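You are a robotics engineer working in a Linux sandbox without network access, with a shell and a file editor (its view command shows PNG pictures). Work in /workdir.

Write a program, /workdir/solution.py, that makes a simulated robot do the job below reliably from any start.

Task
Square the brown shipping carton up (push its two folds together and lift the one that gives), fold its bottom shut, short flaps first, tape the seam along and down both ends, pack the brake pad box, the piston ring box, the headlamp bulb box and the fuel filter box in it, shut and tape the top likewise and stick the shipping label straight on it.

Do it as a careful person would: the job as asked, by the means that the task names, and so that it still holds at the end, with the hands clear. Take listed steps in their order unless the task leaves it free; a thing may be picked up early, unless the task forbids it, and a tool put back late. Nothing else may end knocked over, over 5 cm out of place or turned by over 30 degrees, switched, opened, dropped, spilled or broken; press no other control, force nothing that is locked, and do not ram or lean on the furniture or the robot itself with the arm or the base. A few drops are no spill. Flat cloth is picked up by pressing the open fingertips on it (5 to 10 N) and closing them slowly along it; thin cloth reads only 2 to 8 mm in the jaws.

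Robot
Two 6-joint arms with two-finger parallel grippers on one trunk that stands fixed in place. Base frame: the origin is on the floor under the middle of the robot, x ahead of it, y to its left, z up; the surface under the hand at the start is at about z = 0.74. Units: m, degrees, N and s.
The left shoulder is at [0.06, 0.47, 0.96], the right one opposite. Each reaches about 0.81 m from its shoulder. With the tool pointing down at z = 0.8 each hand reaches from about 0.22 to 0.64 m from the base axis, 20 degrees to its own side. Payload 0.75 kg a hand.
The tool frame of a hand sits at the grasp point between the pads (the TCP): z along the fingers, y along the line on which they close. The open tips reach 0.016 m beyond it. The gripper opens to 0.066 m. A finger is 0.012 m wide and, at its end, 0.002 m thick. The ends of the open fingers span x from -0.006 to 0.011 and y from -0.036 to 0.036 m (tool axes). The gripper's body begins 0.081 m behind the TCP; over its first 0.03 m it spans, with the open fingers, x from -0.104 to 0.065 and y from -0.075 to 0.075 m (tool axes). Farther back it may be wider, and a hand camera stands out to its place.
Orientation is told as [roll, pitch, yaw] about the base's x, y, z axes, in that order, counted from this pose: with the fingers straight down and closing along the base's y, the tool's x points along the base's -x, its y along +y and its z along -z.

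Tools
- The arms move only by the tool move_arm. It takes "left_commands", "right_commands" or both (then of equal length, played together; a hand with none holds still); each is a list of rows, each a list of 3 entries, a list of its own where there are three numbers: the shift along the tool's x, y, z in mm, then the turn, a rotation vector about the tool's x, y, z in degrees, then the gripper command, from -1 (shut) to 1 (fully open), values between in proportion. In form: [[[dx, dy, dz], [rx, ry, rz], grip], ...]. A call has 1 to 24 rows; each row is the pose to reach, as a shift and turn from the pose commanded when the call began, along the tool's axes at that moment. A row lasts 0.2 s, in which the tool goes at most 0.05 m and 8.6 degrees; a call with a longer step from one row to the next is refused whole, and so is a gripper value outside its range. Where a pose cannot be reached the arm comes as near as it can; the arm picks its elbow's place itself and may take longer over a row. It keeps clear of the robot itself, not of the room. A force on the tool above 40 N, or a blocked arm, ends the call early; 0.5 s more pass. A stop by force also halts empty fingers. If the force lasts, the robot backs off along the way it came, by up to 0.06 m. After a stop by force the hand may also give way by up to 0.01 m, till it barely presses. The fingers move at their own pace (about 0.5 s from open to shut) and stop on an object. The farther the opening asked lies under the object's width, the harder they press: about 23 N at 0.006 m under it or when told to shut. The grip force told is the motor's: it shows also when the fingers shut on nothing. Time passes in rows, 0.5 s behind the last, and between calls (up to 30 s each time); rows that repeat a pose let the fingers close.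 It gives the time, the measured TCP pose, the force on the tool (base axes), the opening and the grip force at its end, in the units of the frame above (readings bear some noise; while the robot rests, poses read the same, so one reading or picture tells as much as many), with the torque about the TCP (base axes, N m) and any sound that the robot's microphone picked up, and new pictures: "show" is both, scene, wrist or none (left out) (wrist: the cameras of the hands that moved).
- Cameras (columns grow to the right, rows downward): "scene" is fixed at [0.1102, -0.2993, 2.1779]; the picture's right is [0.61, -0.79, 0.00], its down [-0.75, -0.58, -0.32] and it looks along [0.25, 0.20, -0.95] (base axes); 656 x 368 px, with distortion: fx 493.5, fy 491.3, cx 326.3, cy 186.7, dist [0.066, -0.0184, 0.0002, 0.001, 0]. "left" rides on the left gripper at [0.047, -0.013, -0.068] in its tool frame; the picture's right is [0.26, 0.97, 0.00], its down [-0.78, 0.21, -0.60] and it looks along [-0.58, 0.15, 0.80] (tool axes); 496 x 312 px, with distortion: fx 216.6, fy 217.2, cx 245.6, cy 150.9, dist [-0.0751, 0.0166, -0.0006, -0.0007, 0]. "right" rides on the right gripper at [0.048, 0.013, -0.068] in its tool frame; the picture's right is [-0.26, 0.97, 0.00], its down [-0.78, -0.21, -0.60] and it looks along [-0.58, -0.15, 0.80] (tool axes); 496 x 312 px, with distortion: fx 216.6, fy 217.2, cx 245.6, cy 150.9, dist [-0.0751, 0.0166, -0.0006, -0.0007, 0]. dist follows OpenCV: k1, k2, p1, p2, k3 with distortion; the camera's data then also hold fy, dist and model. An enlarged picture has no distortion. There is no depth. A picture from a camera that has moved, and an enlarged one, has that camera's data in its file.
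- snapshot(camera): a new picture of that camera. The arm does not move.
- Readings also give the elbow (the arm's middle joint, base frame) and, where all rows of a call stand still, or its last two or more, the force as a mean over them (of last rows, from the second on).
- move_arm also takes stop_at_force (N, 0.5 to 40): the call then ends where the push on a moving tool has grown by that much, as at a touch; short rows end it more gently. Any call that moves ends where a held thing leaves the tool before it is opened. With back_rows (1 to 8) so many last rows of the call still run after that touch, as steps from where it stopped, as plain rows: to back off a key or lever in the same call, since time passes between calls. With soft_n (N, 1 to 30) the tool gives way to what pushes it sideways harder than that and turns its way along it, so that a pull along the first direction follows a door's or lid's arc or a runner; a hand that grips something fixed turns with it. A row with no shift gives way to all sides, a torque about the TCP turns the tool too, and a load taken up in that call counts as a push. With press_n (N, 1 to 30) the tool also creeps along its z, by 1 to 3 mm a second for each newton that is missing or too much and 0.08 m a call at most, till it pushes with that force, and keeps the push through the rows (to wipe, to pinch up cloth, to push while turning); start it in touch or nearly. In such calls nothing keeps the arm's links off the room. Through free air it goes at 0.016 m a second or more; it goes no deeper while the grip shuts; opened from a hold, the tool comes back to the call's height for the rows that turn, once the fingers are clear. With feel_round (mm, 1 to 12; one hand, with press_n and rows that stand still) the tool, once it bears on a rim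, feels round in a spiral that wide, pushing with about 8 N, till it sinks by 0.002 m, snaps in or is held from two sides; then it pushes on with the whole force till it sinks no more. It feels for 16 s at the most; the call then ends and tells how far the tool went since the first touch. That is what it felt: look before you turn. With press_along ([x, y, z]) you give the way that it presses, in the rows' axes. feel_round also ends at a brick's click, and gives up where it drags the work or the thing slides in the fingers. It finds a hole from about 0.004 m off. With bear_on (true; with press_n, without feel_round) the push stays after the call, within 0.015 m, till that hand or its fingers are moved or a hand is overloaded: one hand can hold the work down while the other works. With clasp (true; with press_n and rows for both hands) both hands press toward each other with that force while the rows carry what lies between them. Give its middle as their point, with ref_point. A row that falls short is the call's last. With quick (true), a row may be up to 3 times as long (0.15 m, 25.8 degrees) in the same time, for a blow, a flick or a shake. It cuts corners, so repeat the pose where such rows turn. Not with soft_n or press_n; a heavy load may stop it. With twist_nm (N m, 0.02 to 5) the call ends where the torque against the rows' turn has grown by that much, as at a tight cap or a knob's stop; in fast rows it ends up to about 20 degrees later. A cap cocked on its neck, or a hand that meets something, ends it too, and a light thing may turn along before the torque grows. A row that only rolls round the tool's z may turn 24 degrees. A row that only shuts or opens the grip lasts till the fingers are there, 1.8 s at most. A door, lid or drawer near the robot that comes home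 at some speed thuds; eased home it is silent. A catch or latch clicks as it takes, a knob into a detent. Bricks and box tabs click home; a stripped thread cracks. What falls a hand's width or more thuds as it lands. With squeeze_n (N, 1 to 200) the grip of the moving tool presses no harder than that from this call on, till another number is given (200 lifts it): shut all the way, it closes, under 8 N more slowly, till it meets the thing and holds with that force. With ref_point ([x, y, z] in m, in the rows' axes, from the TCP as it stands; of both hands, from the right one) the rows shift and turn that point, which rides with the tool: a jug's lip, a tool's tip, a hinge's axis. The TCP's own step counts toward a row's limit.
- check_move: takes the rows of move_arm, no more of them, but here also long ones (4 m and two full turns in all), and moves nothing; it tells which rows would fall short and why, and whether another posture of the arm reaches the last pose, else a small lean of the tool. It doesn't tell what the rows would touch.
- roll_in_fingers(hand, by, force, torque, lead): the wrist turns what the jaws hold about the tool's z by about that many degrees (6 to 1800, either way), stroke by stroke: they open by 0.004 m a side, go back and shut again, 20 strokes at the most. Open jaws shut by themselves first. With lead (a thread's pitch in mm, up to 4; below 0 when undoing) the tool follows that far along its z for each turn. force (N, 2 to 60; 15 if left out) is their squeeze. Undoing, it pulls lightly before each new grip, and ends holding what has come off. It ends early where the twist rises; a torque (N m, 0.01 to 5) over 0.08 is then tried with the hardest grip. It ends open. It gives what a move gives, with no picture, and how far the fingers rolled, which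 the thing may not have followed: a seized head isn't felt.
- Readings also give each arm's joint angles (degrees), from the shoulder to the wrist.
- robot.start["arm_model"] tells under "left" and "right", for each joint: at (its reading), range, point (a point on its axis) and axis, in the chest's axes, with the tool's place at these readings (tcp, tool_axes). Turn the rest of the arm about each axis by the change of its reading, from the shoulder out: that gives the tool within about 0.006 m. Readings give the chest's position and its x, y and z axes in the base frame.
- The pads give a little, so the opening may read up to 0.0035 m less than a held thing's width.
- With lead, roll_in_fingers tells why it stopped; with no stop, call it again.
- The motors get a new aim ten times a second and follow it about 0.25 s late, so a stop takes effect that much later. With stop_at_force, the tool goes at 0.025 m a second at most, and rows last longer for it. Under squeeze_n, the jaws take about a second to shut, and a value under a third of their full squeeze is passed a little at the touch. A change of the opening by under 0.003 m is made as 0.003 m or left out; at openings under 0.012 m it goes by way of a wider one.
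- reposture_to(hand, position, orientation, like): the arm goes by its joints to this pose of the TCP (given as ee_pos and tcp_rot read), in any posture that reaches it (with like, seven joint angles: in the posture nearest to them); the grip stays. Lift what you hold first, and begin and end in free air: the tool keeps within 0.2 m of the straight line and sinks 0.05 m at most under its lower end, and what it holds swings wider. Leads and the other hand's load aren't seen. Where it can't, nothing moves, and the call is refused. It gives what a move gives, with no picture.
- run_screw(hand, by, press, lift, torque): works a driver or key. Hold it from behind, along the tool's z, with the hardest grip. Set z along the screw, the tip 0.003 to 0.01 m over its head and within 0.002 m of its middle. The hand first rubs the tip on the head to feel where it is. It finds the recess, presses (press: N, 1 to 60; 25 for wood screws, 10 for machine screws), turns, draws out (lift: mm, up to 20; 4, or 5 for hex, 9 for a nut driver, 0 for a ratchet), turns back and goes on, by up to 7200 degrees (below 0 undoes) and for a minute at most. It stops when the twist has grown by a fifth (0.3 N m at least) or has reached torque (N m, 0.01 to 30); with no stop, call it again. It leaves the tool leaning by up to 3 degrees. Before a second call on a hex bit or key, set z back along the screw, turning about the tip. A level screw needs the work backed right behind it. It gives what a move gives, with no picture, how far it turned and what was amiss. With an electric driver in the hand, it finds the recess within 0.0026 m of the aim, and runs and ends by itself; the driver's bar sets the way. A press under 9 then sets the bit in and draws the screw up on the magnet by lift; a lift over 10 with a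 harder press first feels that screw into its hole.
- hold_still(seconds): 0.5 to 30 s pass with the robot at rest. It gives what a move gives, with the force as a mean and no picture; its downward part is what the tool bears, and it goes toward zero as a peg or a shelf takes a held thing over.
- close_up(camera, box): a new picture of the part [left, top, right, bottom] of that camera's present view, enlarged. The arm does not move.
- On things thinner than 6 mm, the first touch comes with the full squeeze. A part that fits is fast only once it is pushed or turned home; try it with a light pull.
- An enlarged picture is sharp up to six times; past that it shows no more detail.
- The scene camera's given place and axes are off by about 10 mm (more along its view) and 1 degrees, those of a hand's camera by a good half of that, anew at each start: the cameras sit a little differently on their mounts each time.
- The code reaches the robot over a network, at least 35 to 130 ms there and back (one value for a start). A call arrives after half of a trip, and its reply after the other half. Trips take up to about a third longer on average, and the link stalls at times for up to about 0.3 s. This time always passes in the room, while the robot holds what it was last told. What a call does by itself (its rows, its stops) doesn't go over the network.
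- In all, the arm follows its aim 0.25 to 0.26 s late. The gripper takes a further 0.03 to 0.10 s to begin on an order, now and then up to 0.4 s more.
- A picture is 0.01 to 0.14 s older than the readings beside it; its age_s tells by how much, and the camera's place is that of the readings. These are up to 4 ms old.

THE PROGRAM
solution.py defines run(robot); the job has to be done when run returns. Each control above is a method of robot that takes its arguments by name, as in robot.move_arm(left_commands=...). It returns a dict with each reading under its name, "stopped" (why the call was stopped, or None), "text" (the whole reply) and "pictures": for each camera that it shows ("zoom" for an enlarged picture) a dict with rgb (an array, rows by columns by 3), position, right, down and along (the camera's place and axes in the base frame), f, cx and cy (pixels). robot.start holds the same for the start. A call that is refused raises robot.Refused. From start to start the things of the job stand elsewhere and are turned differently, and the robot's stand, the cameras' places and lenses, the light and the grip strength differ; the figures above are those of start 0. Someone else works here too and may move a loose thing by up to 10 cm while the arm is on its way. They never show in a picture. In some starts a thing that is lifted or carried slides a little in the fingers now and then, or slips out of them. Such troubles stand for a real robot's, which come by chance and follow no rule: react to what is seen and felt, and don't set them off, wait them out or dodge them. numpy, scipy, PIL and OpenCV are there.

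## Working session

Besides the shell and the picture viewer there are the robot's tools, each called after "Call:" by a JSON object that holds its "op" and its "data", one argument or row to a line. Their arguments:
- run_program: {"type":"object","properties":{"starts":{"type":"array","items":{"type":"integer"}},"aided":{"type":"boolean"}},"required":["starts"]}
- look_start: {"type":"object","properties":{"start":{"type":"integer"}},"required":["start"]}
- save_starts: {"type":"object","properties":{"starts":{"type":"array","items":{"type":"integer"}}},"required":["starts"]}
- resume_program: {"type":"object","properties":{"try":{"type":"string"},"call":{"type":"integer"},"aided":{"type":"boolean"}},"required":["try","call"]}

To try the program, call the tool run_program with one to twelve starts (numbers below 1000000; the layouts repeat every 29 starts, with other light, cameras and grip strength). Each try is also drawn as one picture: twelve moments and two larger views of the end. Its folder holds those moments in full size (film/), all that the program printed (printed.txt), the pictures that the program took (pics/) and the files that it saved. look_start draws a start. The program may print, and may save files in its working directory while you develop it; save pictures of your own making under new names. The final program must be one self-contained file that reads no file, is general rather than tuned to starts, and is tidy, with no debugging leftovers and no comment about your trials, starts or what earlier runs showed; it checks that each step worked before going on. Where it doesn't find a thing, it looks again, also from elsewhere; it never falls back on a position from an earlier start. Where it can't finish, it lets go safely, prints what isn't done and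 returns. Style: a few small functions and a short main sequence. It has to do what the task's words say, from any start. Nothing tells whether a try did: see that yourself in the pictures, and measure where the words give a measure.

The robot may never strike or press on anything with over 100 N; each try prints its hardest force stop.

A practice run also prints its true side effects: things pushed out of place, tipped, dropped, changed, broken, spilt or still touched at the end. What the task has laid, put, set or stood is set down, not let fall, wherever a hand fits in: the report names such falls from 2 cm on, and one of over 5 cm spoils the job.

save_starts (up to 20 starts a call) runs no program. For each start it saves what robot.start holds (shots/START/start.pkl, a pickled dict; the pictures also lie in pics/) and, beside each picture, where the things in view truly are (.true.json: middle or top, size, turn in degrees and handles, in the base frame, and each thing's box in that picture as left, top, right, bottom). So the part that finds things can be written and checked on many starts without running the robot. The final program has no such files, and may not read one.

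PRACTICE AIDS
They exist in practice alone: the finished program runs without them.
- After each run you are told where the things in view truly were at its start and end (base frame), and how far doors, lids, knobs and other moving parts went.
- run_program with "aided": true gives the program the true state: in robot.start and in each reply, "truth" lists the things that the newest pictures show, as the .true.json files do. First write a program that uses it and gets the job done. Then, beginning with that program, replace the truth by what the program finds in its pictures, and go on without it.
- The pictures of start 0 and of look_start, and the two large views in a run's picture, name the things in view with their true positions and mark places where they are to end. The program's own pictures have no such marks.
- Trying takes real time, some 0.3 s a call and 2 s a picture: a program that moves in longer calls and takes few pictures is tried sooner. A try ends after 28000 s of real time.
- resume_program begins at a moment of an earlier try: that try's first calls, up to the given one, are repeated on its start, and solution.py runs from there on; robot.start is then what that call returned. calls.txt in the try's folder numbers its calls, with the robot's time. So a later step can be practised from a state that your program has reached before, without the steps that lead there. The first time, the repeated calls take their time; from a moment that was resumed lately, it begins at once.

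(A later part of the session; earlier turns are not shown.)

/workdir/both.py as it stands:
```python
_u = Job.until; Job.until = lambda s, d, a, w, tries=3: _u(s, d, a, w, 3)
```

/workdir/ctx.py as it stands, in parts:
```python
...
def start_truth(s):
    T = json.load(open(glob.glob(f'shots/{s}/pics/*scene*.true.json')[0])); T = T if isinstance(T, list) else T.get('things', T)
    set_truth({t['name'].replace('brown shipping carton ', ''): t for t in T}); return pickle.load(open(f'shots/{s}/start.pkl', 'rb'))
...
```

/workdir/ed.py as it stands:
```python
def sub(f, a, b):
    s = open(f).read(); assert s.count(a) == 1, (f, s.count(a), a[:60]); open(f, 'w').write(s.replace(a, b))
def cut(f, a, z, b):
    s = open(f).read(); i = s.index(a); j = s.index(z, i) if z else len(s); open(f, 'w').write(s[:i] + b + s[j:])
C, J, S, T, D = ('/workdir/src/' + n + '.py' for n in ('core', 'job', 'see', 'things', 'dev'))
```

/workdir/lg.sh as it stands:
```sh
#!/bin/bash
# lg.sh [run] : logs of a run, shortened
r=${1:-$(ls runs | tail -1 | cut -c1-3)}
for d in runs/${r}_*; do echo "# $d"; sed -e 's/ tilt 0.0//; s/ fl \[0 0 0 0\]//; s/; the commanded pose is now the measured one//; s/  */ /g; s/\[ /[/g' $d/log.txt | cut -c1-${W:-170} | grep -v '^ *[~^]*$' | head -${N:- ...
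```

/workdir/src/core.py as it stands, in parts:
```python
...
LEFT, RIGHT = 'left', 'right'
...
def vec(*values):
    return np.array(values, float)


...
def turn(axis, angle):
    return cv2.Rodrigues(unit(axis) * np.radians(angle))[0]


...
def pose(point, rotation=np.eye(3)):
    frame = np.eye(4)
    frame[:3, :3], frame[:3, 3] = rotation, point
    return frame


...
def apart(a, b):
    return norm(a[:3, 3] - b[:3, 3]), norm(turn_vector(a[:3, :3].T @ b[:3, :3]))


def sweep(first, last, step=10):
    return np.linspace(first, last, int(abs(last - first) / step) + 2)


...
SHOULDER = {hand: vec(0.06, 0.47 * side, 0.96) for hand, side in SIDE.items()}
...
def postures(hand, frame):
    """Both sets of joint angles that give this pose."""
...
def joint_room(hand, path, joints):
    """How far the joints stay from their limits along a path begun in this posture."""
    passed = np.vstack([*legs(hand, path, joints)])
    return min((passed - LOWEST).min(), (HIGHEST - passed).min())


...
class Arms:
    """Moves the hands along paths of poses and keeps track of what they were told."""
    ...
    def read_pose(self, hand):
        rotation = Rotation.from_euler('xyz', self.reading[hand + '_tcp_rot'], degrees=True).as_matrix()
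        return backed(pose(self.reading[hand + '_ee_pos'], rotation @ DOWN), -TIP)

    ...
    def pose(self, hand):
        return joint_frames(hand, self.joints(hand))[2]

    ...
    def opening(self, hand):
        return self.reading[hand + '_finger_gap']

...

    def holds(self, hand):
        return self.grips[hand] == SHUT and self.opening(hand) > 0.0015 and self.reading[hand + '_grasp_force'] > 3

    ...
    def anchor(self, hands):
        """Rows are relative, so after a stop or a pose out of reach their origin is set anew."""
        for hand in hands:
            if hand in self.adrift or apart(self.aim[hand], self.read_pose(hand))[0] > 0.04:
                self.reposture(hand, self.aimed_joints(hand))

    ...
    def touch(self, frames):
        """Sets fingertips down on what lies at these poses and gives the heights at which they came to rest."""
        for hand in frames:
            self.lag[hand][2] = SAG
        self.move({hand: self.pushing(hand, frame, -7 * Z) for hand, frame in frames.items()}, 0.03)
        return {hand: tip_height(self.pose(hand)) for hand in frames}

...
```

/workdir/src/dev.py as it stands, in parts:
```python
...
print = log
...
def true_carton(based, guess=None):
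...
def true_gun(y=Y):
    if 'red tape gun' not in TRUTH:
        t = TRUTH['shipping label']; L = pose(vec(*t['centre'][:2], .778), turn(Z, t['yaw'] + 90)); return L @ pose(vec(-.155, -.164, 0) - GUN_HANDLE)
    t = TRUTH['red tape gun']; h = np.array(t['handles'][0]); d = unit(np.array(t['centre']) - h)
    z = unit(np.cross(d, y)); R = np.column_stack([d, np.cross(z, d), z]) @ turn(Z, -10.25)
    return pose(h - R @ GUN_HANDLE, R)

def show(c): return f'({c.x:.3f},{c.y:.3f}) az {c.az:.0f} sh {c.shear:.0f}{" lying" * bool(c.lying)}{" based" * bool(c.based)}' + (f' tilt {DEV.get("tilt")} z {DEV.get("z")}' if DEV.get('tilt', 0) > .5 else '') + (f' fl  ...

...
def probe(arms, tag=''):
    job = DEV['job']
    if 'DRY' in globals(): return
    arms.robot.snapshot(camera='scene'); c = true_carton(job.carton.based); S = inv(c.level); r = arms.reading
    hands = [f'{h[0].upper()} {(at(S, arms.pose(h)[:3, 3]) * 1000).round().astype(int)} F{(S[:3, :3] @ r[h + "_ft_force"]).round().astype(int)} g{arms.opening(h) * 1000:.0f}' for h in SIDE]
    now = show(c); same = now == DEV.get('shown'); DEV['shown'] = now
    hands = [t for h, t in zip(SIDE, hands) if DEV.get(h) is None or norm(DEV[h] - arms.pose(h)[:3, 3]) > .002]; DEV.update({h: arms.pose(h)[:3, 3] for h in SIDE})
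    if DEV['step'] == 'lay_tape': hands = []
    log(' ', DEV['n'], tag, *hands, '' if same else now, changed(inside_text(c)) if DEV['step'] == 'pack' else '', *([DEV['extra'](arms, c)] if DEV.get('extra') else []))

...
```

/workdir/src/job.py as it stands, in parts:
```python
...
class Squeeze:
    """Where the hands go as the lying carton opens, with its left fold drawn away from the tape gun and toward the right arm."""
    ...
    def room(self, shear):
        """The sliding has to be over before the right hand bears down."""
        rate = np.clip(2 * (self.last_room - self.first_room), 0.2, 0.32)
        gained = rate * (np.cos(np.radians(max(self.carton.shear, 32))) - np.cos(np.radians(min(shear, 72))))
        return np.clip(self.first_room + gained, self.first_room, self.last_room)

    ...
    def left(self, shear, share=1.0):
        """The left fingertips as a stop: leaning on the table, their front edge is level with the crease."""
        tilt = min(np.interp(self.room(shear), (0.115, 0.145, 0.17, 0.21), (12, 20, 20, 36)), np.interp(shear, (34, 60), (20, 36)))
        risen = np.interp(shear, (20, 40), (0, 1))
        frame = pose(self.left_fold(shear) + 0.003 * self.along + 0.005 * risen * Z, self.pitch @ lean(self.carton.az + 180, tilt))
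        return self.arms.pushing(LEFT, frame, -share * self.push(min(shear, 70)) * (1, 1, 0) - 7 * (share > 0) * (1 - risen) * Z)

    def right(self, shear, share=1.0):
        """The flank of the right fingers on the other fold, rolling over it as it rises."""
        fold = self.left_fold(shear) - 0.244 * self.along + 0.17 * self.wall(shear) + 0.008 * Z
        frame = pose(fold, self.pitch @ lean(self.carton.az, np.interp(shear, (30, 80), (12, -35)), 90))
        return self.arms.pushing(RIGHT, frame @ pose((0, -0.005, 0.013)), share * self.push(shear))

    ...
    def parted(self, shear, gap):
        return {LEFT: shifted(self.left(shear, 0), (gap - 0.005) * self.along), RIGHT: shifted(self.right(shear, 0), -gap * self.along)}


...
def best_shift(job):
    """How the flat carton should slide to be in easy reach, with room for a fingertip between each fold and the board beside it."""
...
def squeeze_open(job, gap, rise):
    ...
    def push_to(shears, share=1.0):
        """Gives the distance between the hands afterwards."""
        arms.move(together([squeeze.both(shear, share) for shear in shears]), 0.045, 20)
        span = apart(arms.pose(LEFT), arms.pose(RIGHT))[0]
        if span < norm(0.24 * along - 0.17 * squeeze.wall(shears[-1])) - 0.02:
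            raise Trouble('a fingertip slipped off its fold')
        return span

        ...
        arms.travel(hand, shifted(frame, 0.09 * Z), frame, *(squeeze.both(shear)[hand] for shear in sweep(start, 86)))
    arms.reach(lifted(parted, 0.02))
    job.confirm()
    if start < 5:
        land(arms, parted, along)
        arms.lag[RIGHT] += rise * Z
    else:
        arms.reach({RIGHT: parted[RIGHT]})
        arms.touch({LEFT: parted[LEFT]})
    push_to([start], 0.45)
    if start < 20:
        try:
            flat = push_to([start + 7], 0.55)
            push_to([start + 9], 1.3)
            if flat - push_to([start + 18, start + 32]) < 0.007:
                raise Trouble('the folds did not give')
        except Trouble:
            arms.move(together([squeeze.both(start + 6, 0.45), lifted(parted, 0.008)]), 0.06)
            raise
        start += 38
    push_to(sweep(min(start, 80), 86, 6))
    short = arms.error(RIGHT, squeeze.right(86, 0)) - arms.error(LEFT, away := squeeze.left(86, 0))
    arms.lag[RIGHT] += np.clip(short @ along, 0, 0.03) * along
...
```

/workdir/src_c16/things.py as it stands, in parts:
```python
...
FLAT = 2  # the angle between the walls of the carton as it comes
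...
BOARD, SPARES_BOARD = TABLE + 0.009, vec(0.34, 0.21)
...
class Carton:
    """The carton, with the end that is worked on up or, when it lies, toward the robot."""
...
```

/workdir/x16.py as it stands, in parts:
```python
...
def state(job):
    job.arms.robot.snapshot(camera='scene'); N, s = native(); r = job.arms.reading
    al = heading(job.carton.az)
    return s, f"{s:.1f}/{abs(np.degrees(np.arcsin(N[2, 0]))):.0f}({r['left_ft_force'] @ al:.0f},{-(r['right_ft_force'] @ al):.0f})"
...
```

Call:
{"op": "resume_program", "data": {
  "try": "171_start132",
  "call": 74,
  "aided": true
}}

```text
start 132: the program ran to its end; ended at 269 s after 85 calls; force stops 0; side effects: none; picture: runs/173_start132/film.png
truly, at the start (base frame, m): brake pad box middle [0.452, -0.417, 0.764], turned 99.0 degrees; brown shipping carton inside top [0.327, 0.12, 0.828], turned -79.0 degrees; piston ring box middle [0.549, -0.394, 0.76], turned 106.0 degrees; headlamp bulb box middle [0.417, -0.271, 0.769], turned 104.0 degrees; fuel filter box middle [0.515, -0.248, 0.768], turned 101.0 degrees; shipping label middle [0.514, 0.558, 0.824], turned -86.0 degrees; brown shipping carton left wall middle [0.364, 0.163, 0.749], turned to 2.0 degrees (shut 90.0, open 0.0); brown shipping carton left bottom flap middle [0.276, 0.146, 0.749], turned to 0.0 degrees (shut 90.0, open 0.0); brown shipping carton front bottom flap middle [0.279, 0.11, 0.742], turned to 0.0 degrees (shut 90.0, open 0.0); brown shipping carton left top flap middle [0.453, 0.179, 0.749], turned to 0.0 degrees (shut 90.0, open 0.0); brown shipping carton front top flap middle [0.463, 0.146, 0.742], turned to 0.0 degrees (shut 90.0, open 0.0); brown shipping carton back bottom flap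 middle [0.311, -0.056, 0.752], turned to 0.0 degrees (shut 90.0, open 0.0); brown shipping carton back wall middle [0.403, -0.039, 0.752], turned to 178.0 degrees (shut 90.0, open 0.0); spares board middle [0.481, -0.322, 0.75], turned 13.0 degrees; brown shipping carton back top flap middle [0.495, -0.021, 0.752], turned to 0.0 degrees (shut 90.0, open 0.0); red tape gun middle [0.462, 0.407, 0.778], turned 4.0 degrees
truly, at the end (base frame, m): brown shipping carton middle [0.35, 0.193, 0.742], turned -85.0 degrees; brake pad box middle [0.452, -0.417, 0.764], turned 99.0 degrees; brown shipping carton inside top [0.305, 0.189, 0.828], turned -85.0 degrees; piston ring box middle [0.549, -0.394, 0.76], turned 106.0 degrees; headlamp bulb box middle [0.417, -0.271, 0.769], turned 104.0 degrees; fuel filter box middle [0.515, -0.248, 0.768], turned 101.0 degrees; shipping label middle [0.514, 0.558, 0.824], turned -86.0 degrees; spares board middle [0.481, -0.322, 0.75], turned 13.0 degrees; brown shipping carton left bottom flap middle [0.257, 0.22, 0.749], turned to 0.0 degrees (shut 90.0, open 0.0); brown shipping carton left wall middle [0.347, 0.228, 0.749], turned to 2.0 degrees (shut 90.0, open 0.0); brown shipping carton right top flap middle [0.458, -0.003, 0.745], turned to -0.0 degrees (shut 90.0, open 0.0); brown shipping carton back wall middle [0.365, 0.024, 0.752], turned to 178.0 degrees (shut 90.0, open 0.0); brown shipping carton back top flap middle [0.458, 0.033, 0.752], turned to 0.1 degrees (shut 90.0, open 0.0); brown shipping carton front bottom flap middle [0.256, 0.185, 0.742], turned to 0.2 degrees (shut 90.0, open 0.0); brown shipping carton back bottom flap middle [0.271, 0.016, 0.752], turned to 0.0 degrees (shut 90.0, open 0.0); brown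 shipping carton left top flap middle [0.436, 0.236, 0.749], turned to -0.0 degrees (shut 90.0, open 0.0)
truly, parts that move: brown shipping carton left wall turns from 90 (shut) to 0 (open) degrees: 2 at the start, 2 to 2 on the way, 2 at the end; brown shipping carton left bottom flap turns from 90 (shut) to 0 (open) degrees: 0 at the start, 0 to 0 on the way, 0 at the end; brown shipping carton front bottom flap turns from 90 (shut) to 0 (open) degrees: 0 at the start, 0 to 0.2 on the way, 0.2 at the end; brown shipping carton left top flap turns from 90 (shut) to 0 (open) degrees: 0 at the start, 0 to 0 on the way, -0 at the end; brown shipping carton front top flap turns from 90 (shut) to 0 (open) degrees: 0 at the start, 0 to 0.1 on the way, 0.1 at the end; brown shipping carton back bottom flap turns from 90 (shut) to 0 (open) degrees: 0 at the start, 0 to 0 on the way, 0 at the end; brown shipping carton back wall turns from 90 (shut) to 0 (open) degrees: 178 at the start, 178 to 178 on the way, 178 at the end; brown shipping carton back top flap turns from 90 (shut) to 0 (open) degrees: 0 at the start, 0 to 0.1 on the way, 0.1 at the end
```

```bash
cd /workdir && N=48 W=140 ./lg.sh 172; N=40 W=140 ./lg.sh 173
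```

```text
# runs/172_start168
== 1 square_up 78 t=188
 80 (0.406,0.068) az 108 sh 2 lying m 36 
 82 L [300 -112 436] F[-1 -1 -1] g0 R [-557 92 490] F[-1 -2 0] g0 (0.401,0.074) az 110 sh 2 lying 
 95 reached L [207 -5 15] F[-1 -1 3] g0 R [-222 1 15] F[0 2 1] g0 (0.402,0.074) az 110 sh 2 lying 
 98 L [213 -2 1] F[-1 0 3] g0 R [-225 6 -3] F[0 0 2] g0 
 100 L [213 -3 -2] F[-1 0 2] g0 
 touch l 3.7 F2 r 2.4 F12
 102 L [201 4 -1] F[5 2 1] g0 R [-215 7 -2] F[-5 5 1] g0 (0.400,0.082) az 109 sh 2 lying tilt 0.6 z 0.748 
 104 R [-215 7 1] F[-8 6 2] g0 (0.403,0.083) az 109 sh 2 lying 
 106 L [201 4 -1] F[10 1 2] g0 R [-215 7 4] F[-8 -2 -5] g0 (0.403,0.081) az 109 sh 2 lying tilt 1.0 z 0.751 
 108 L [201 4 -3] F[22 2 1] g0 R [-215 7 6] F[-17 0 -5] g0 (0.407,0.079) az 109 sh 4 lying tilt 1.0 z 0.755 
 110 L [200 5 -8] F[24 2 2] g0 R [-214 7 3] F[-20 1 -4] g0 (0.409,0.078) az 109 sh 8 lying 
 NOTE 111 stopped in row 4 (right hand): the arm was blocked (hand on something outside)
 112 R [-211 6 37] F[-1 4 2] g0 (0.411,0.077) az 110 sh 2 lying 
 114 L [203 9 0] F[-2 -1 -3] g0 R [-190 12 19] F[0 -1 2] g0 
 116 L [211 9 4] F[-2 -2 -5] g0 R [-221 7 9] F[0 -1 3] g0 
Trouble in trying to square the carton up: stopped in row 4 (right hand): the arm was blocked (hand on something outside)
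 118 L [220 15 58] F[-3 -3 -4] g0 
 120 L [229 24 111] F[0 0 -5] g0 
 122 L [228 23 172] F[-1 0 -4] g0 
 124 L [229 23 187] F[0 0 -4] g0 
 126 R [-230 18 48] F[3 -6 -3] g0 
 128 R [-234 26 104] F[0 0 -4] g0 
 130 R [-234 24 164] F[1 -2 -3] g0 
 132 R [-234 24 180] F[1 -2 -4] g0 
 138 (0.415,0.071) az 108 sh 2 lying m 35 gauge [3. -6. -1.]
FAILED could not square the carton up
== end call 138 t 237.6
# runs/173_start132
== 1 square_up 78 t=191
 80 (0.388,0.049) az 101 sh 2 lying m 34 
 82 L [406 -158 300] F[0 -2 -1] g0 R [-616 -44 313] F[-1 -2 -2] g0 (0.386,0.044) az 100 sh 2 lying 
 89 L [24 3 35] F[0 0 2] g0 R [-616 -46 315] F[-1 -1 0] g0 
 91 L [27 4 13] F[0 -1 2] g0 
 93 L [27 4 8] F[1 1 8] g0 
 touch l 14.2 F8
 95 L [27 4 9] F[-9 -4 9] g0 (0.379,0.058) az 100 sh 2 lying 
 97 L [27 4 9] F[-6 -2 9] g0 (0.377,0.065) az 100 sh 2 lying 
 99 L [30 7 51] F[-1 0 -5] g0 (0.376,0.065) az 100 sh 2 lying 
 104 (0.378,0.070) az 101 sh 2 lying m 34 gauge [2. 5. 1.]
 106 L [110 -221 342] F[-2 -1 -2] g0 
 119 reached L [220 0 16] F[-1 0 3] g0 R [-211 -6 18] F[0 0 2] g0 
 122 L [222 3 2] F[0 -1 3] g0 R [-213 -1 -1] F[1 0 3] g0 
 124 L [224 5 -3] F[0 -2 3] g0 R [-213 1 -3] F[2 0 6] g0 
 touch l 3.2 F2 r 2.9 F6
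 126 L [211 5 -1] F[6 2 4] g0 R [-202 6 -1] F[-6 4 1] g0 (0.376,0.072) az 100 sh 2 lying 
 128 R [-202 6 2] F[-8 6 1] g0 (0.378,0.072) az 101 sh 2 lying 
 130 R [-202 7 9] F[-7 0 -6] g0 (0.376,0.073) az 100 sh 2 lying 
 132 L [168 2 6] F[5 0 6] g0 R [-202 6 17] F[-8 0 -6] g0 (0.370,0.098) az 98 sh 2 lying 
 134 L [150 5 8] F[0 2 0] g0 R [-179 18 24] F[0 0 -4] g0 (0.366,0.104) az 98 sh 2 lying 
 136 L [161 5 5] F[-1 -1 0] g0 R [-210 -3 21] F[3 -5 -1] g0 
 138 L [176 5 5] F[-2 -2 -4] g0 R [-253 -40 13] F[2 -1 3] g0 (0.357,0.109) az 95 sh 2 lying 
Trouble in trying to square the carton up: a fingertip slipped off its fold
 140 L [182 14 57] F[-3 -2 -4] g0 
 142 L [189 20 113] F[0 -1 -4] g0 
 144 L [189 21 173] F[-1 0 -3] g0 
 146 L [188 20 187] F[0 -1 -3] g0 
 148 R [-257 -34 44] F[4 -6 -4] g0 
 150 R [-269 -23 100] F[0 0 -4] g0 
 152 R [-268 -25 160] F[0 -1 -4] g0 
 154 R [-268 -26 190] F[2 -1 -5] g0 
 159 (0.359,0.113) az 96 sh 2 lying m 39 
FAILED could not square the carton up
== end call 159 t 262.6
```

```bash
cd /workdir && python3 - <<'EOF'
from ed import *
sub(J, """            push_to([start + 9], 1.3)
""", """            for share in (1, 1.15, 1.3):
                if arms.trail(RIGHT) < 0.066:  # much more would be taken for a blocked arm
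                    push_to([start + 9], share)
""")
sub(J, """        arms.touch({LEFT: parted[LEFT]})
    push_to([start], 0.45)
""", """        arms.touch({LEFT: parted[LEFT]})
    arms.lag[LEFT][2] *= min(1, norm((squeeze.first - SHOULDER[LEFT])[:2]) / 0.55) ** 2  # near its shoulder the arm hardly sags
    push_to([start], 0.45)
""")
sub(C, """    def holds(self, hand):""", """    def trail(self, hand):
        return apart(self.aim[hand], self.read_pose(hand))[0]

    def holds(self, hand):""")
sub(C, "if hand in self.adrift or apart(self.aim[hand], self.read_pose(hand))[0] > 0.04:", "if hand in self.adrift or self.trail(hand) > 0.04:")
sub(D, """F{(S[:3, :3] @ r[h + "_ft_force"]).round().astype(int)} g{arms.opening(h) * 1000:.0f}'""", """F{(S[:3, :3] @ r[h + "_ft_force"]).round().astype(int)} g{arms.opening(h) * 1000:.0f} T{1000 * arms.trail(h):.0f}/{1000 * (arms.aim[h] - arms.read_pose(h))[2, 3]:.0f}'""")
EOF
./b.py -r 171:168:1,171:132:1,171:1002:1,171:56:1 -v square_up -c 8 -x both.py
```

```text
resume 171_start168 call 74
resume 171_start132 call 74
resume 171_start1002 call 75
resume 171_start56 call 72
```

Call:
{"op": "resume_program", "data": {
  "try": "171_start168",
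  "call": 74,
  "aided": true
}}

```text
start 168: the program ran to its end; ended at 316 s after 118 calls; force stops 1, the hardest at 43 N; side effects: none; picture: runs/174_start168/film.png
truly, at the start (base frame, m): brake pad box middle [0.351, -0.218, 0.764], turned -3.0 degrees; brown shipping carton inside top [0.329, 0.138, 0.828], turned -69.0 degrees; piston ring box middle [0.352, -0.318, 0.76], turned 4.0 degrees; headlamp bulb box middle [0.501, -0.215, 0.769], turned 2.0 degrees; fuel filter box middle [0.502, -0.315, 0.768], turned -1.0 degrees; shipping label middle [0.493, 0.557, 0.824], turned -90.0 degrees; brown shipping carton left wall middle [0.359, 0.187, 0.749], turned to 2.0 degrees (shut 90.0, open 0.0); brown shipping carton back bottom flap middle [0.344, -0.038, 0.752], turned to 0.0 degrees (shut 90.0, open 0.0); brown shipping carton left top flap middle [0.443, 0.218, 0.749], turned to 0.0 degrees (shut 90.0, open 0.0); brown shipping carton left bottom flap middle [0.275, 0.155, 0.749], turned to 0.0 degrees (shut 90.0, open 0.0); brown shipping carton front top flap middle [0.459, 0.187, 0.742], turned to 0.0 degrees (shut 90.0, open 0.0); brown shipping carton front bottom flap middle [0.283, 0.12, 0.742], turned to 0.0 degrees (shut 90.0, open 0.0); brown shipping carton back wall middle [0.431, -0.005, 0.752], turned to 178.0 degrees (shut 90.0, open 0.0); brown shipping carton back top flap middle [0.519, 0.028, 0.752], turned to 0.0 degrees (shut 90.0, open 0.0); red tape gun middle [0.433, 0.41, 0.778], turned 0.0 degrees; spares board middle [0.436, -0.266, 0.75], turned -89.0 degrees
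truly, at the end (base frame, m): brown shipping carton middle [0.43, 0.039, 0.742], turned -72.0 degrees; brake pad box middle [0.351, -0.218, 0.764], turned -3.0 degrees; piston ring box middle [0.352, -0.318, 0.76], turned 4.0 degrees; headlamp bulb box middle [0.501, -0.215, 0.769], turned 2.0 degrees; fuel filter box middle [0.502, -0.315, 0.768], turned -1.0 degrees; shipping label middle [0.493, 0.557, 0.824], turned -90.0 degrees; brown shipping carton left wall middle [0.391, 0.157, 0.829], turned to 91.6 degrees (shut 90.0, open 0.0); brown shipping carton left bottom flap middle [0.306, 0.127, 0.829], turned to 1.2 degrees (shut 90.0, open 0.0); brown shipping carton back bottom flap middle [0.34, 0.014, 0.915], turned to 0.1 degrees (shut 90.0, open 0.0); brown shipping carton left top flap middle [0.477, 0.185, 0.829], turned to 0.0 degrees (shut 90.0, open 0.0); brown shipping carton right bottom flap middle [0.383, -0.104, 0.829], turned to -0.7 degrees (shut 90.0, open 0.0); brown shipping carton back wall middle [0.429, 0.043, 0.915], turned to 88.4 degrees (shut 90.0, open 0.0); red tape gun middle [0.433, 0.41, 0.778], turned 0.0 degrees; brown shipping carton right wall middle [0.468, -0.075, 0.829], turned to 91.6 degrees (shut 90.0, open 0.0); brown shipping carton back top flap middle [0.518, 0.073, 0.915], turned to 0.2 degrees (shut 90.0, open 0.0); tape board middle [0.434, 0.475, 0.75], turned -90.0 degrees
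truly, parts that move: brown shipping carton left wall turns from 90 (shut) to 0 (open) degrees: 2 at the start, 2 to 135 on the way, 91.6 at the end; brown shipping carton back bottom flap turns from 90 (shut) to 0 (open) degrees: 0 at the start, 0 to 0.1 on the way, 0.1 at the end; brown shipping carton left top flap turns from 90 (shut) to 0 (open) degrees: 0 at the start, 0 to 0.1 on the way, 0 at the end; brown shipping carton left bottom flap turns from 90 (shut) to 0 (open) degrees: 0 at the start, 0 to 3.5 on the way, 1.2 at the end; brown shipping carton front top flap turns from 90 (shut) to 0 (open) degrees: 0 at the start, 0 to 0.2 on the way, 0.1 at the end; brown shipping carton front bottom flap turns from 90 (shut) to 0 (open) degrees: 0 at the start, 0 to 4.7 on the way, 1.1 at the end; brown shipping carton back wall turns from 90 (shut) to 0 (open) degrees: 178 at the start, 45 to 178 on the way, 88.4 at the end; brown shipping carton back top flap turns from 90 (shut) to 0 (open) degrees: 0 at the start, 0 to 0.2 on the way, 0.2 at the end
```

Call:
{"op": "resume_program", "data": {
  "try": "171_start132",
  "call": 74,
  "aided": true
}}

```text
start 132: the program ran to its end; ended at 292 s after 92 calls; force stops 0; side effects: none; picture: runs/175_start132/film.png
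truly, at the start (base frame, m): brake pad box middle [0.452, -0.417, 0.764], turned 99.0 degrees; brown shipping carton inside top [0.327, 0.12, 0.828], turned -79.0 degrees; piston ring box middle [0.549, -0.394, 0.76], turned 106.0 degrees; headlamp bulb box middle [0.417, -0.271, 0.769], turned 104.0 degrees; fuel filter box middle [0.515, -0.248, 0.768], turned 101.0 degrees; shipping label middle [0.514, 0.558, 0.824], turned -86.0 degrees; brown shipping carton left wall middle [0.364, 0.163, 0.749], turned to 2.0 degrees (shut 90.0, open 0.0); brown shipping carton left bottom flap middle [0.276, 0.146, 0.749], turned to 0.0 degrees (shut 90.0, open 0.0); brown shipping carton front bottom flap middle [0.279, 0.11, 0.742], turned to 0.0 degrees (shut 90.0, open 0.0); brown shipping carton left top flap middle [0.453, 0.179, 0.749], turned to 0.0 degrees (shut 90.0, open 0.0); brown shipping carton front top flap middle [0.463, 0.146, 0.742], turned to 0.0 degrees (shut 90.0, open 0.0); brown shipping carton back bottom flap middle [0.311, -0.056, 0.752], turned to 0.0 degrees (shut 90.0, open 0.0); brown shipping carton back wall middle [0.403, -0.039, 0.752], turned to 178.0 degrees (shut 90.0, open 0.0); spares board middle [0.481, -0.322, 0.75], turned 13.0 degrees; brown shipping carton back top flap middle [0.495, -0.021, 0.752], turned to 0.0 degrees (shut 90.0, open 0.0); red tape gun middle [0.462, 0.407, 0.778], turned 4.0 degrees
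truly, at the end (base frame, m): brown shipping carton middle [0.396, 0.002, 0.742], turned -82.0 degrees; brake pad box middle [0.452, -0.417, 0.764], turned 99.0 degrees; piston ring box middle [0.549, -0.394, 0.76], turned 106.0 degrees; headlamp bulb box middle [0.417, -0.271, 0.769], turned 104.0 degrees; fuel filter box middle [0.515, -0.248, 0.768], turned 101.0 degrees; shipping label middle [0.514, 0.558, 0.824], turned -86.0 degrees; brown shipping carton left wall middle [0.379, 0.126, 0.829], turned to 92.1 degrees (shut 90.0, open 0.0); brown shipping carton back bottom flap middle [0.302, -0.004, 0.915], turned to 0.1 degrees (shut 90.0, open 0.0); brown shipping carton left bottom flap middle [0.29, 0.113, 0.829], turned to 1.0 degrees (shut 90.0, open 0.0); brown shipping carton left top flap middle [0.468, 0.138, 0.829], turned to 0.0 degrees (shut 90.0, open 0.0); brown shipping carton right bottom flap middle [0.323, -0.128, 0.829], turned to 0.0 degrees (shut 90.0, open 0.0); brown shipping carton back wall middle [0.395, 0.009, 0.915], turned to 87.9 degrees (shut 90.0, open 0.0); red tape gun middle [0.462, 0.407, 0.778], turned 4.0 degrees; brown shipping carton right wall middle [0.412, -0.115, 0.829], turned to 92.1 degrees (shut 90.0, open 0.0); brown shipping carton back top flap middle [0.488, 0.021, 0.915], turned to 0.1 degrees (shut 90.0, open 0.0); tape board middle [0.459, 0.472, 0.75], turned -86.0 degrees
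truly, parts that move: brown shipping carton left wall turns from 90 (shut) to 0 (open) degrees: 2 at the start, 2 to 135 on the way, 92.1 at the end; brown shipping carton left bottom flap turns from 90 (shut) to 0 (open) degrees: 0 at the start, 0 to 1 on the way, 1 at the end; brown shipping carton front bottom flap turns from 90 (shut) to 0 (open) degrees: 0 at the start, 0 to 0.2 on the way, 0.2 at the end; brown shipping carton left top flap turns from 90 (shut) to 0 (open) degrees: 0 at the start, 0 to 0 on the way, 0 at the end; brown shipping carton front top flap turns from 90 (shut) to 0 (open) degrees: 0 at the start, 0 to 0.1 on the way, 0.1 at the end; brown shipping carton back bottom flap turns from 90 (shut) to 0 (open) degrees: 0 at the start, 0 to 0.1 on the way, 0.1 at the end; brown shipping carton back wall turns from 90 (shut) to 0 (open) degrees: 178 at the start, 45 to 178 on the way, 87.9 at the end; brown shipping carton back top flap turns from 90 (shut) to 0 (open) degrees: 0 at the start, 0 to 0.1 on the way, 0.1 at the end
```

```bash
cd /workdir && N=44 W=140 ./lg.sh 174 | sed 's/ g0//g'; N=40 W=140 ./lg.sh 175| sed 's/ g0//g'
```

```text
# runs/174_start168
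== 1 square_up 78 t=188
 80 (0.406,0.068) az 108 sh 2 lying m 36 
 82 L [300 -112 436] F[-1 0 -1] T5/4 R [-557 92 490] F[-2 -2 -1] T11/8 (0.401,0.074) az 110 sh 2 lying 
 91 reached L [207 -6 14] F[-1 -1 3] T6/-3 R [-222 0 17] F[1 -2 1] T7/-5 (0.402,0.074) az 110 sh 2 lying 
 94 L [215 -1 -4] F[1 0 2] T5/-3 R [-225 6 -4] F[-1 2 15] T11/-10 
 touch l 2.0 F2 r 2.1 F15
 96 L [201 1 -3] F[9 1 3] T9/-1 R [-214 7 -1] F[-8 4 2] T21/3 (0.403,0.081) az 109 sh 2 lying 
 98 R [-215 7 6] F[-9 -1 -5] T35/18 (0.402,0.080) az 109 sh 2 lying 
 100 R [-214 7 11] F[-17 -1 -4] T68/21 (0.404,0.081) az 109 sh 2 lying 
 102 L [196 2 -3] F[14 0 -4] T25/11 R [-212 7 75] F[-16 0 -1] T73/13 (0.407,0.081) az 110 sh 2 lying tilt 0.8 z 0.786 
 104 L [200 0 -4] F[8 -2 2] T9/-0 R [-214 7 24] F[-7 -2 3] T24/-4 (0.406,0.082) az 110 sh 2 lying 
 106 L [203 0 2] F[-3 -1 -5] T4/1 R [-228 5 12] F[-1 3 2] T6/-5 (0.405,0.080) az 110 sh 2 lying 
Trouble in trying to square the carton up: the folds did not give
 108 L [220 14 112] F[0 0 -4] T5/4 
 110 L [220 13 187] F[-2 0 -4] T5/4 
 112 R [-242 24 99] F[1 0 -5] T13/11 
 114 R [-242 19 186] F[0 -1 -4] T14/14 
 118 (0.409,0.074) az 108 sh 2 lying m 35 gauge [4. -6. -1.]
 120 L [243 30 353] F[-1 -1 -1] T4/4 R [-242 30 319] F[1 -3 -1] T8/8 
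 128 reached L [208 -7 16] F[0 -1 2] T6/-5 R [-222 1 15] F[1 -2 2] T5/-3 
 131 L [213 -2 -2] F[1 -1 2] T6/-5 R [-223 7 -4] F[-1 2 13] T12/-10 
 touch l 3.7 F2 r 1.9 F13
 133 L [201 1 -5] F[10 2 7] T9/0 R [-215 9 -1] F[-7 3 0] T26/7 (0.406,0.086) az 109 sh 2 lying 
 135 R [-215 9 9] F[-10 0 -5] T40/18 (0.407,0.085) az 109 sh 2 lying 
 137 L [200 4 -15] F[23 3 3] T29/7 R [-214 9 7] F[-18 0 -3] T71/19 (0.409,0.087) az 109 sh 9 lying 
 139 L [188 3 -48] F[16 1 -3] T26/11 R [-202 9 42] F[-14 0 3] T59/7 (0.408,0.095) az 110 sh 34 lying 
 NOTE 140 left hand out of reach, approached as far as the arm can: row 7 (row 7: the arm can't take that pose from this posture; short by 0
 141 L [175 4 -55] F[14 2 3] T25/3 R [-193 9 54] F[-9 1 3] T33/7 (0.420,0.064) az 108 sh 48 lying 
 NOTE 142 left hand out of reach, approached as far as the arm can: row 1 (row 1: the arm can't take that pose from this posture; short by 0
 143 L [173 4 -58] F[11 2 3] T83/-1 R [-191 9 57] F[-8 1 3] T31/24 (0.420,0.063) az 108 sh 50 lying 
 145 L [157 4 -76] F[29 9 21] T97/9 R [-177 9 71] F[-15 10 17] T18/-4 (0.427,0.051) az 108 sh 62 lying 
 147 R [-174 9 73] F[-16 11 19] T21/-9 (0.427,0.054) az 108 sh 65 lying 
 NOTE 148 stopped in row 4 (left hand): the force on the tool passed its limit at 43 N (the readings are from after the stop)
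 149 L [156 1 -75] F[2 -1 0] T0/0 R [-175 10 74] F[2 -9 3] T0/0 (0.430,0.055) az 109 sh 64 lying fl [0 1 0 0] 
 151 L [148 8 -79] F[7 2 3] T6/2 R [-167 9 77] F[-4 4 2] T11/-9 (0.433,0.048) az 107 sh 70 lying fl [0 1 0 0] 
 153 L [146 5 -80] F[10 2 8] T11/0 R [-166 9 79] F[-12 6 3] T26/-13 (0.438,0.037) az 107 sh 71 lying fl [0 1 0 0] 
 155 L [141 3 -80] F[18 3 13] T19/-1 R [-162 9 81] F[-16 6 8] T43/-18 (0.442,0.026) az 107 sh 74 lying fl [0 3 0 0] 
 157 L [136 2 -82] F[27 4 18] T25/-1 R [-156 10 83] F[-20 5 10] T60/-23 (0.448,0.013) az 108 sh 78 lying fl [0 4 0 0] 
 159 L [135 2 -82] F[26 3 15] T25/-1 (0.449,0.011) az 108 sh 78 lying fl [0 4 0 0] 
 161 L [228 -2 64] F[-4 -3 -2] T5/5 R [-130 17 87] F[-1 -1 15] T29/-29 (0.426,0.031) az 110 sh 96 lying tilt 4.8 z 0.832 fl [0 2 0 5] 
 163 L [245 -2 85] F[-2 -2 -3] T5/4 (0.425,0.031) az 110 sh 96 lying tilt 4.6 z 0.832 fl [0 2 0 5] 
 165 R [-98 11 72] F[-3 2 3] T13/-12 (0.415,0.062) az 108 sh 120 lying fl [-1 1 0 1] 
 167 R [-79 9 61] F[-1 1 12] T25/-24 (0.412,0.094) az 109 sh 135 lying fl [-1 1 0 1] 
 169 
# runs/175_start132
== 1 square_up 78 t=191
 80 (0.388,0.049) az 101 sh 2 lying m 34 
 82 L [406 -158 300] F[0 -2 0] T7/6 R [-616 -44 313] F[-1 -3 -1] T12/12 (0.386,0.044) az 100 sh 2 lying 
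 87 L [28 4 13] F[-1 -1 2] T6/-6 R [-616 -46 315] F[-1 -2 -1] T10/10 
 89 L [28 4 9] F[2 1 7] T9/-8 
 touch l 14.8 F7
 91 L [28 5 9] F[-8 -3 8] T18/-11 (0.377,0.064) az 100 sh 2 lying 
 93 L [30 5 51] F[-1 0 -4] T12/11 
 97 (0.378,0.069) az 100 sh 2 lying m 35 gauge [2. 5. 0.]
 99 L [112 -222 338] F[-2 -3 -2] T16/16 (0.376,0.064) az 100 sh 2 lying 
 109 reached L [219 0 16] F[-1 -1 2] T7/-5 R [-211 -6 17] F[1 -2 2] T7/-5 (0.377,0.064) az 100 sh 2 lying 
 112 L [225 3 -2] F[0 0 2] T6/-4 R [-211 1 -3] F[2 -1 4] T11/-8 
 touch l 3.4 F2 r 2.5 F4
 114 L [211 8 -4] F[7 3 5] T5/-2 R [-202 5 0] F[-9 5 1] T15/4 (0.378,0.071) az 99 sh 2 lying 
 116 R [-203 6 9] F[-7 1 -6] T26/15 
 118 L [210 7 -3] F[19 3 4] T22/5 R [-202 5 17] F[-15 -2 -4] T49/18 (0.381,0.073) az 99 sh 2 lying 
 120 L [209 7 -13] F[21 4 3] T27/7 (0.382,0.074) az 99 sh 9 lying 
 122 
 124 L [200 7 -44] F[12 2 -3] T24/8 R [-191 6 37] F[-12 0 -1] T40/11 (0.381,0.081) az 99 sh 31 lying 
 126 L [186 6 -56] F[14 2 4] T21/1 R [-179 6 55] F[-9 1 3] T28/5 (0.389,0.039) az 98 sh 49 lying 
 128 L [164 5 -69] F[9 2 2] T11/-0 R [-159 7 73] F[-9 5 3] T13/-5 (0.394,-0.012) az 99 sh 67 lying 
 130 L [143 5 -78] F[11 3 2] T21/3 R [-140 7 82] F[-10 6 19] T27/-20 (0.398,-0.021) az 97 sh 82 lying 
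 132 R [-137 6 83] F[-12 6 21] T28/-23 (0.398,-0.018) az 97 sh 84 lying 
 134 (0.398,-0.018) az 97 sh 84 lying fl [0 1 0 0] 
 136 L [268 14 69] F[-3 -4 -2] T3/-0 R [-134 7 84] F[-7 3 22] T30/-24 (0.397,-0.015) az 98 sh 84 lying fl [0 1 0 0] 
 138 L [287 16 89] F[-3 -5 -1] T3/-1 
 140 R [-104 12 64] F[-10 9 1] T3/-3 (0.389,0.029) az 98 sh 117 lying fl [0 1 0 0] 
 142 R [-79 7 48] F[2 -1 7] T8/-7 (0.386,0.057) az 98 sh 135 lying fl [0 1 0 0] 
 144 R [-79 6 48] F[-1 1 14] T15/-14 (0.388,0.061) az 98 sh 135 lying fl [0 1 0 0] 
 146 
 148 
 150 
 152 R [-67 8 82] F[14 -9 0] T13/13 (0.391,0.043) az 98 sh 119 lying fl [0 1 0 0] 
 154 R [-29 8 141] F[4 -2 -3] T16/16 (0.395,0.006) az 98 sh 92 lying fl [0 1 0 0] 
 158 (0.396,0.011) az 98 sh 92 lying fl [1 1 -3 5] m 38 
 160 R [-275 -36 451] F[3 -5 5] g66 T7/5 (0.396,0.005) az 98 sh 92 lying fl [0 1 0 0] 
 164 R [-113 162 195] F[5 -3 2] g66 T4/2 
 wrist (0.395,0.012) az 98 sh 92 lying fl [2 2 1 4] 
== end call 166 t 288.3
```

```bash
cd /workdir && grep NOTE runs/174_start168/log.txt | cut -c1-330; cat > t23.py <<'EOF'
exec(open('ctx.py').read())
import types
def load(d,k):
    f=open(d+'/state.pkl','rb')
    while True:
        s=pickle.load(f)
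        if s['k']==k: return s
st=load('runs/171_start168',1)
class R: start={'left_ee_pos':[.33,.11,1.02],'left_tcp_rot':[0,0,0],'right_ee_pos':[.32,-.3,1.04],'right_tcp_rot':[0,0,0],'left_joint angles':[52,18,0,72,0,90,52],'right_joint angles':[20,12,0,77,0,91,50]}
a=Arms(R); job=types.SimpleNamespace(**st['job']); job.arms=a; job.carton=Carton(.409,.074,108,2,True)
s=Squeeze(job)
for sh,share in ((2,0),(2,.45),(11,1),(11,1.3),(20,1),(34,1),(40,1),(46,1),(52,1),(60,1),(72,1),(86,1)):
    print(sh,share,*(np.round(p) for p in postures(LEFT,s.left(sh,share))), np.round(postures(RIGHT,s.right(sh,share))[0]), round(s.room(sh),3))
EOF
python3 t23.py
```

```text
   NOTE 140 left hand out of reach, approached as far as the arm can: row 7 (row 7: the arm can't take that pose from this posture; short by 0.003 m and 1.0 degrees)
   NOTE 142 left hand out of reach, approached as far as the arm can: row 1 (row 1: the arm can't take that pose from this posture; short by 0.005 m and 2.0 degrees)
   NOTE 148 stopped in row 4 (left hand): the force on the tool passed its limit at 43 N (the readings are from after the stop); the commanded pose is now the measured one
2 0 [ 36.  20. 136. -19.   8. -19.] [ 36.  20. 136. 161.  -8. 161.] [37. 44. 85. 13. 37.  9.] 0.114
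2 0.45 [ 37.  20. 135. -18.   7. -19.] [ 37.  20. 135. 162.  -7. 161.] [40. 44. 84. 15. 37.  9.] 0.114
11 1 [ 39.  20. 134. -19.   5. -19.] [ 39.  20. 134. 161.  -5. 161.] [44. 41. 83. 17. 40. 10.] 0.114
11 1.3 [ 39.  20. 134. -19.   4. -18.] [ 39.  20. 134. 161.  -4. 162.] [44. 41. 83. 17. 40. 10.] 0.114
20 1 [ 39.  20. 134. -19.   5. -19.] [ 39.  20. 134. 161.  -5. 161.] [44. 39. 82. 16. 43. 12.] 0.114
34 1 [ 38.  19. 134. -13.   5. -24.] [ 38.  19. 134. 167.  -5. 156.] [46. 37. 78.  9. 50. 20.] 0.121
40 1 [ 38.  20. 134.  48.   2. -85.] [  38.   20.  134. -132.   -2.   95.] [46. 36. 76.  2. 55. 25.] 0.141
46 1 [ 39.  22. 131.  36.   2. -72.] [  39.   22.  131. -144.   -2.  108.] [47. 36. 74. -5. 60. 29.] 0.164
52 1 [  39.   24.  131.  132.   10. -168.] [ 39.  24. 131. -48. -10.  12.] [ 47.  36.  72. -10.  65.  32.] 0.189
60 1 [  39.   28.  128.  142.   19. -178.] [ 39.  28. 128. -38. -19.   2.] [ 47.  36.  69. -18.  72.  34.] 0.226
72 1 [  44.   33.  117.  135.   12. -165.] [ 44.  33. 117. -45. -12.  15.] [ 48.  38.  67. -26.  80.  37.] 0.287
86 1 [  44.   33.  117.  135.   12. -165.] [ 44.  33. 117. -45. -12.  15.] [ 53.  48.  52. -30.  92.  38.] 0.287
```

```bash
cd /workdir && cat > t24.py <<'EOF'
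exec(open('ctx.py').read())
import types
class R: start={'left_ee_pos':[.33,.11,1.02],'left_tcp_rot':[0,0,0],'right_ee_pos':[.32,-.3,1.04],'right_tcp_rot':[0,0,0],'left_joint angles':[52,18,0,72,0,90,52],'right_joint angles':[20,12,0,77,0,91,50]}
a=Arms(R)
import json
boards={}
for s in range(29):
    for f in glob.glob(f'shots/{s}/pics/*.true.json'):
        T=json.load(open(f)); T=T if isinstance(T,list) else T.get('things',T)
        for t in T:
            if t['name']=='spares board': boards[s]=t
    start_truth(s); c=replace(true_carton(False),shear=FLAT); gun=true_gun()
    t=boards.get(s); b=pose(t['centre'],turn(Z,t['yaw']+90)) if t else pose(vec(.5,-.6,.75))
    job=types.SimpleNamespace(arms=a,carton=c,gun=gun,board=(b,vec(*SPARES_BOARD/2,.05)))
    sh=best_shift(job); job.carton=replace(c,x=c.x+sh[0],y=c.y+sh[1]); q=Squeeze(job); out=[]
    for p in (-12,0,6):
        q.pitch=turn(q.along,p); path=[q.left(x) for x in sweep(2,86,4)]
        out.append((round(min(abs(postures(LEFT,f)[0][4]) for f in path)), round(max(joint_room(LEFT,path,j) for j in postures(LEFT,path[0]))), round(1000*apart(q.left(11,1.3),q.left(11,0))[0])))
    print(s,show(job.carton)[:22],'room',round(q.first_room,3),out)
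EOF
python3 t24.py
```

```text
0 (0.430,0.002) az 90 sh room 0.147 [(19, 31, 53), (35, 28, 59), (42, 26, 63)]
1 (0.396,0.019) az 81 sh room 0.12 [(22, 32, 57), (39, 28, 66), (46, 26, 71)]
2 (0.429,-0.058) az 85 s room 0.147 [(24, 28, 65), (40, 25, 73), (47, 22, 75)]
3 (0.405,-0.103) az 84 s room 0.147 [(24, 27, 66), (39, 23, 74), (46, 21, 75)]
4 (0.410,-0.032) az 90 s room 0.131 [(17, 33, 50), (33, 30, 57), (39, 28, 61)]
5 (0.433,-0.010) az 95 s room 0.098 [(16, 31, 50), (30, 29, 56), (37, 27, 60)]
6 (0.435,-0.077) az 97 s room 0.129 [(13, 29, 52), (27, 27, 54), (34, 25, 57)]
7 (0.433,-0.075) az 81 s room 0.118 [(30, 22, 75), (46, 18, 75), (53, 15, 75)]
8 (0.434,-0.005) az 89 s room 0.153 [(20, 30, 55), (36, 27, 62), (43, 25, 66)]
9 (0.432,-0.043) az 102  room 0.146 [(8, 31, 41), (23, 33, 41), (29, 31, 44)]
10 (0.417,-0.060) az 94 s room 0.099 [(15, 28, 53), (29, 26, 57), (36, 24, 61)]
11 (0.429,0.005) az 95 sh room 0.194 [(14, 33, 44), (30, 30, 49), (36, 28, 52)]
12 (0.437,0.002) az 99 sh room 0.133 [(12, 32, 42), (27, 31, 46), (34, 29, 50)]
13 (0.403,-0.104) az 90 s room 0.104 [(18, 25, 60), (32, 22, 65), (39, 20, 69)]
14 (0.424,-0.085) az 103  room 0.131 [(6, 31, 46), (20, 29, 43), (26, 28, 45)]
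15 (0.390,-0.141) az 93 s room 0.131 [(14, 26, 55), (27, 23, 57), (34, 22, 60)]
16 (0.387,0.069) az 101 s room 0.108 [(6, 4, 36), (22, 36, 34), (29, 34, 37)]
17 (0.424,0.037) az 86 sh room 0.114 [(22, 31, 56), (38, 27, 65), (45, 25, 71)]
18 (0.397,-0.084) az 80 s room 0.12 [(27, 25, 73), (42, 21, 75), (50, 18, 75)]
19 (0.420,-0.098) az 90 s room 0.147 [(19, 28, 57), (33, 25, 64), (40, 23, 68)]
20 (0.430,-0.008) az 90 s room 0.107 [(19, 31, 55), (35, 28, 63), (42, 26, 68)]
21 (0.438,-0.123) az 95 s room 0.173 [(15, 29, 55), (29, 26, 59), (36, 24, 62)]
22 (0.397,0.103) az 85 sh room 0.099 [(19, 25, 47), (36, 33, 55), (43, 31, 60)]
23 (0.401,0.074) az 111 s room 0.122 [(1, 38, 42), (15, 36, 31), (22, 36, 31)]
24 (0.420,-0.098) az 90 s room 0.147 [(19, 28, 57), (33, 25, 64), (40, 23, 68)]
25 (0.437,-0.113) az 83 s room 0.146 [(29, 22, 75), (44, 17, 75), (52, 14, 75)]
26 (0.438,-0.119) az 109  room 0.16 [(1, 31, 43), (14, 30, 38), (21, 29, 38)]
27 (0.432,0.053) az 90 sh room 0.146 [(20, 31, 52), (35, 28, 57), (42, 26, 61)]
28 (0.434,0.051) az 82 sh room 0.146 [(28, 28, 66), (43, 25, 73), (50, 22, 75)]
```

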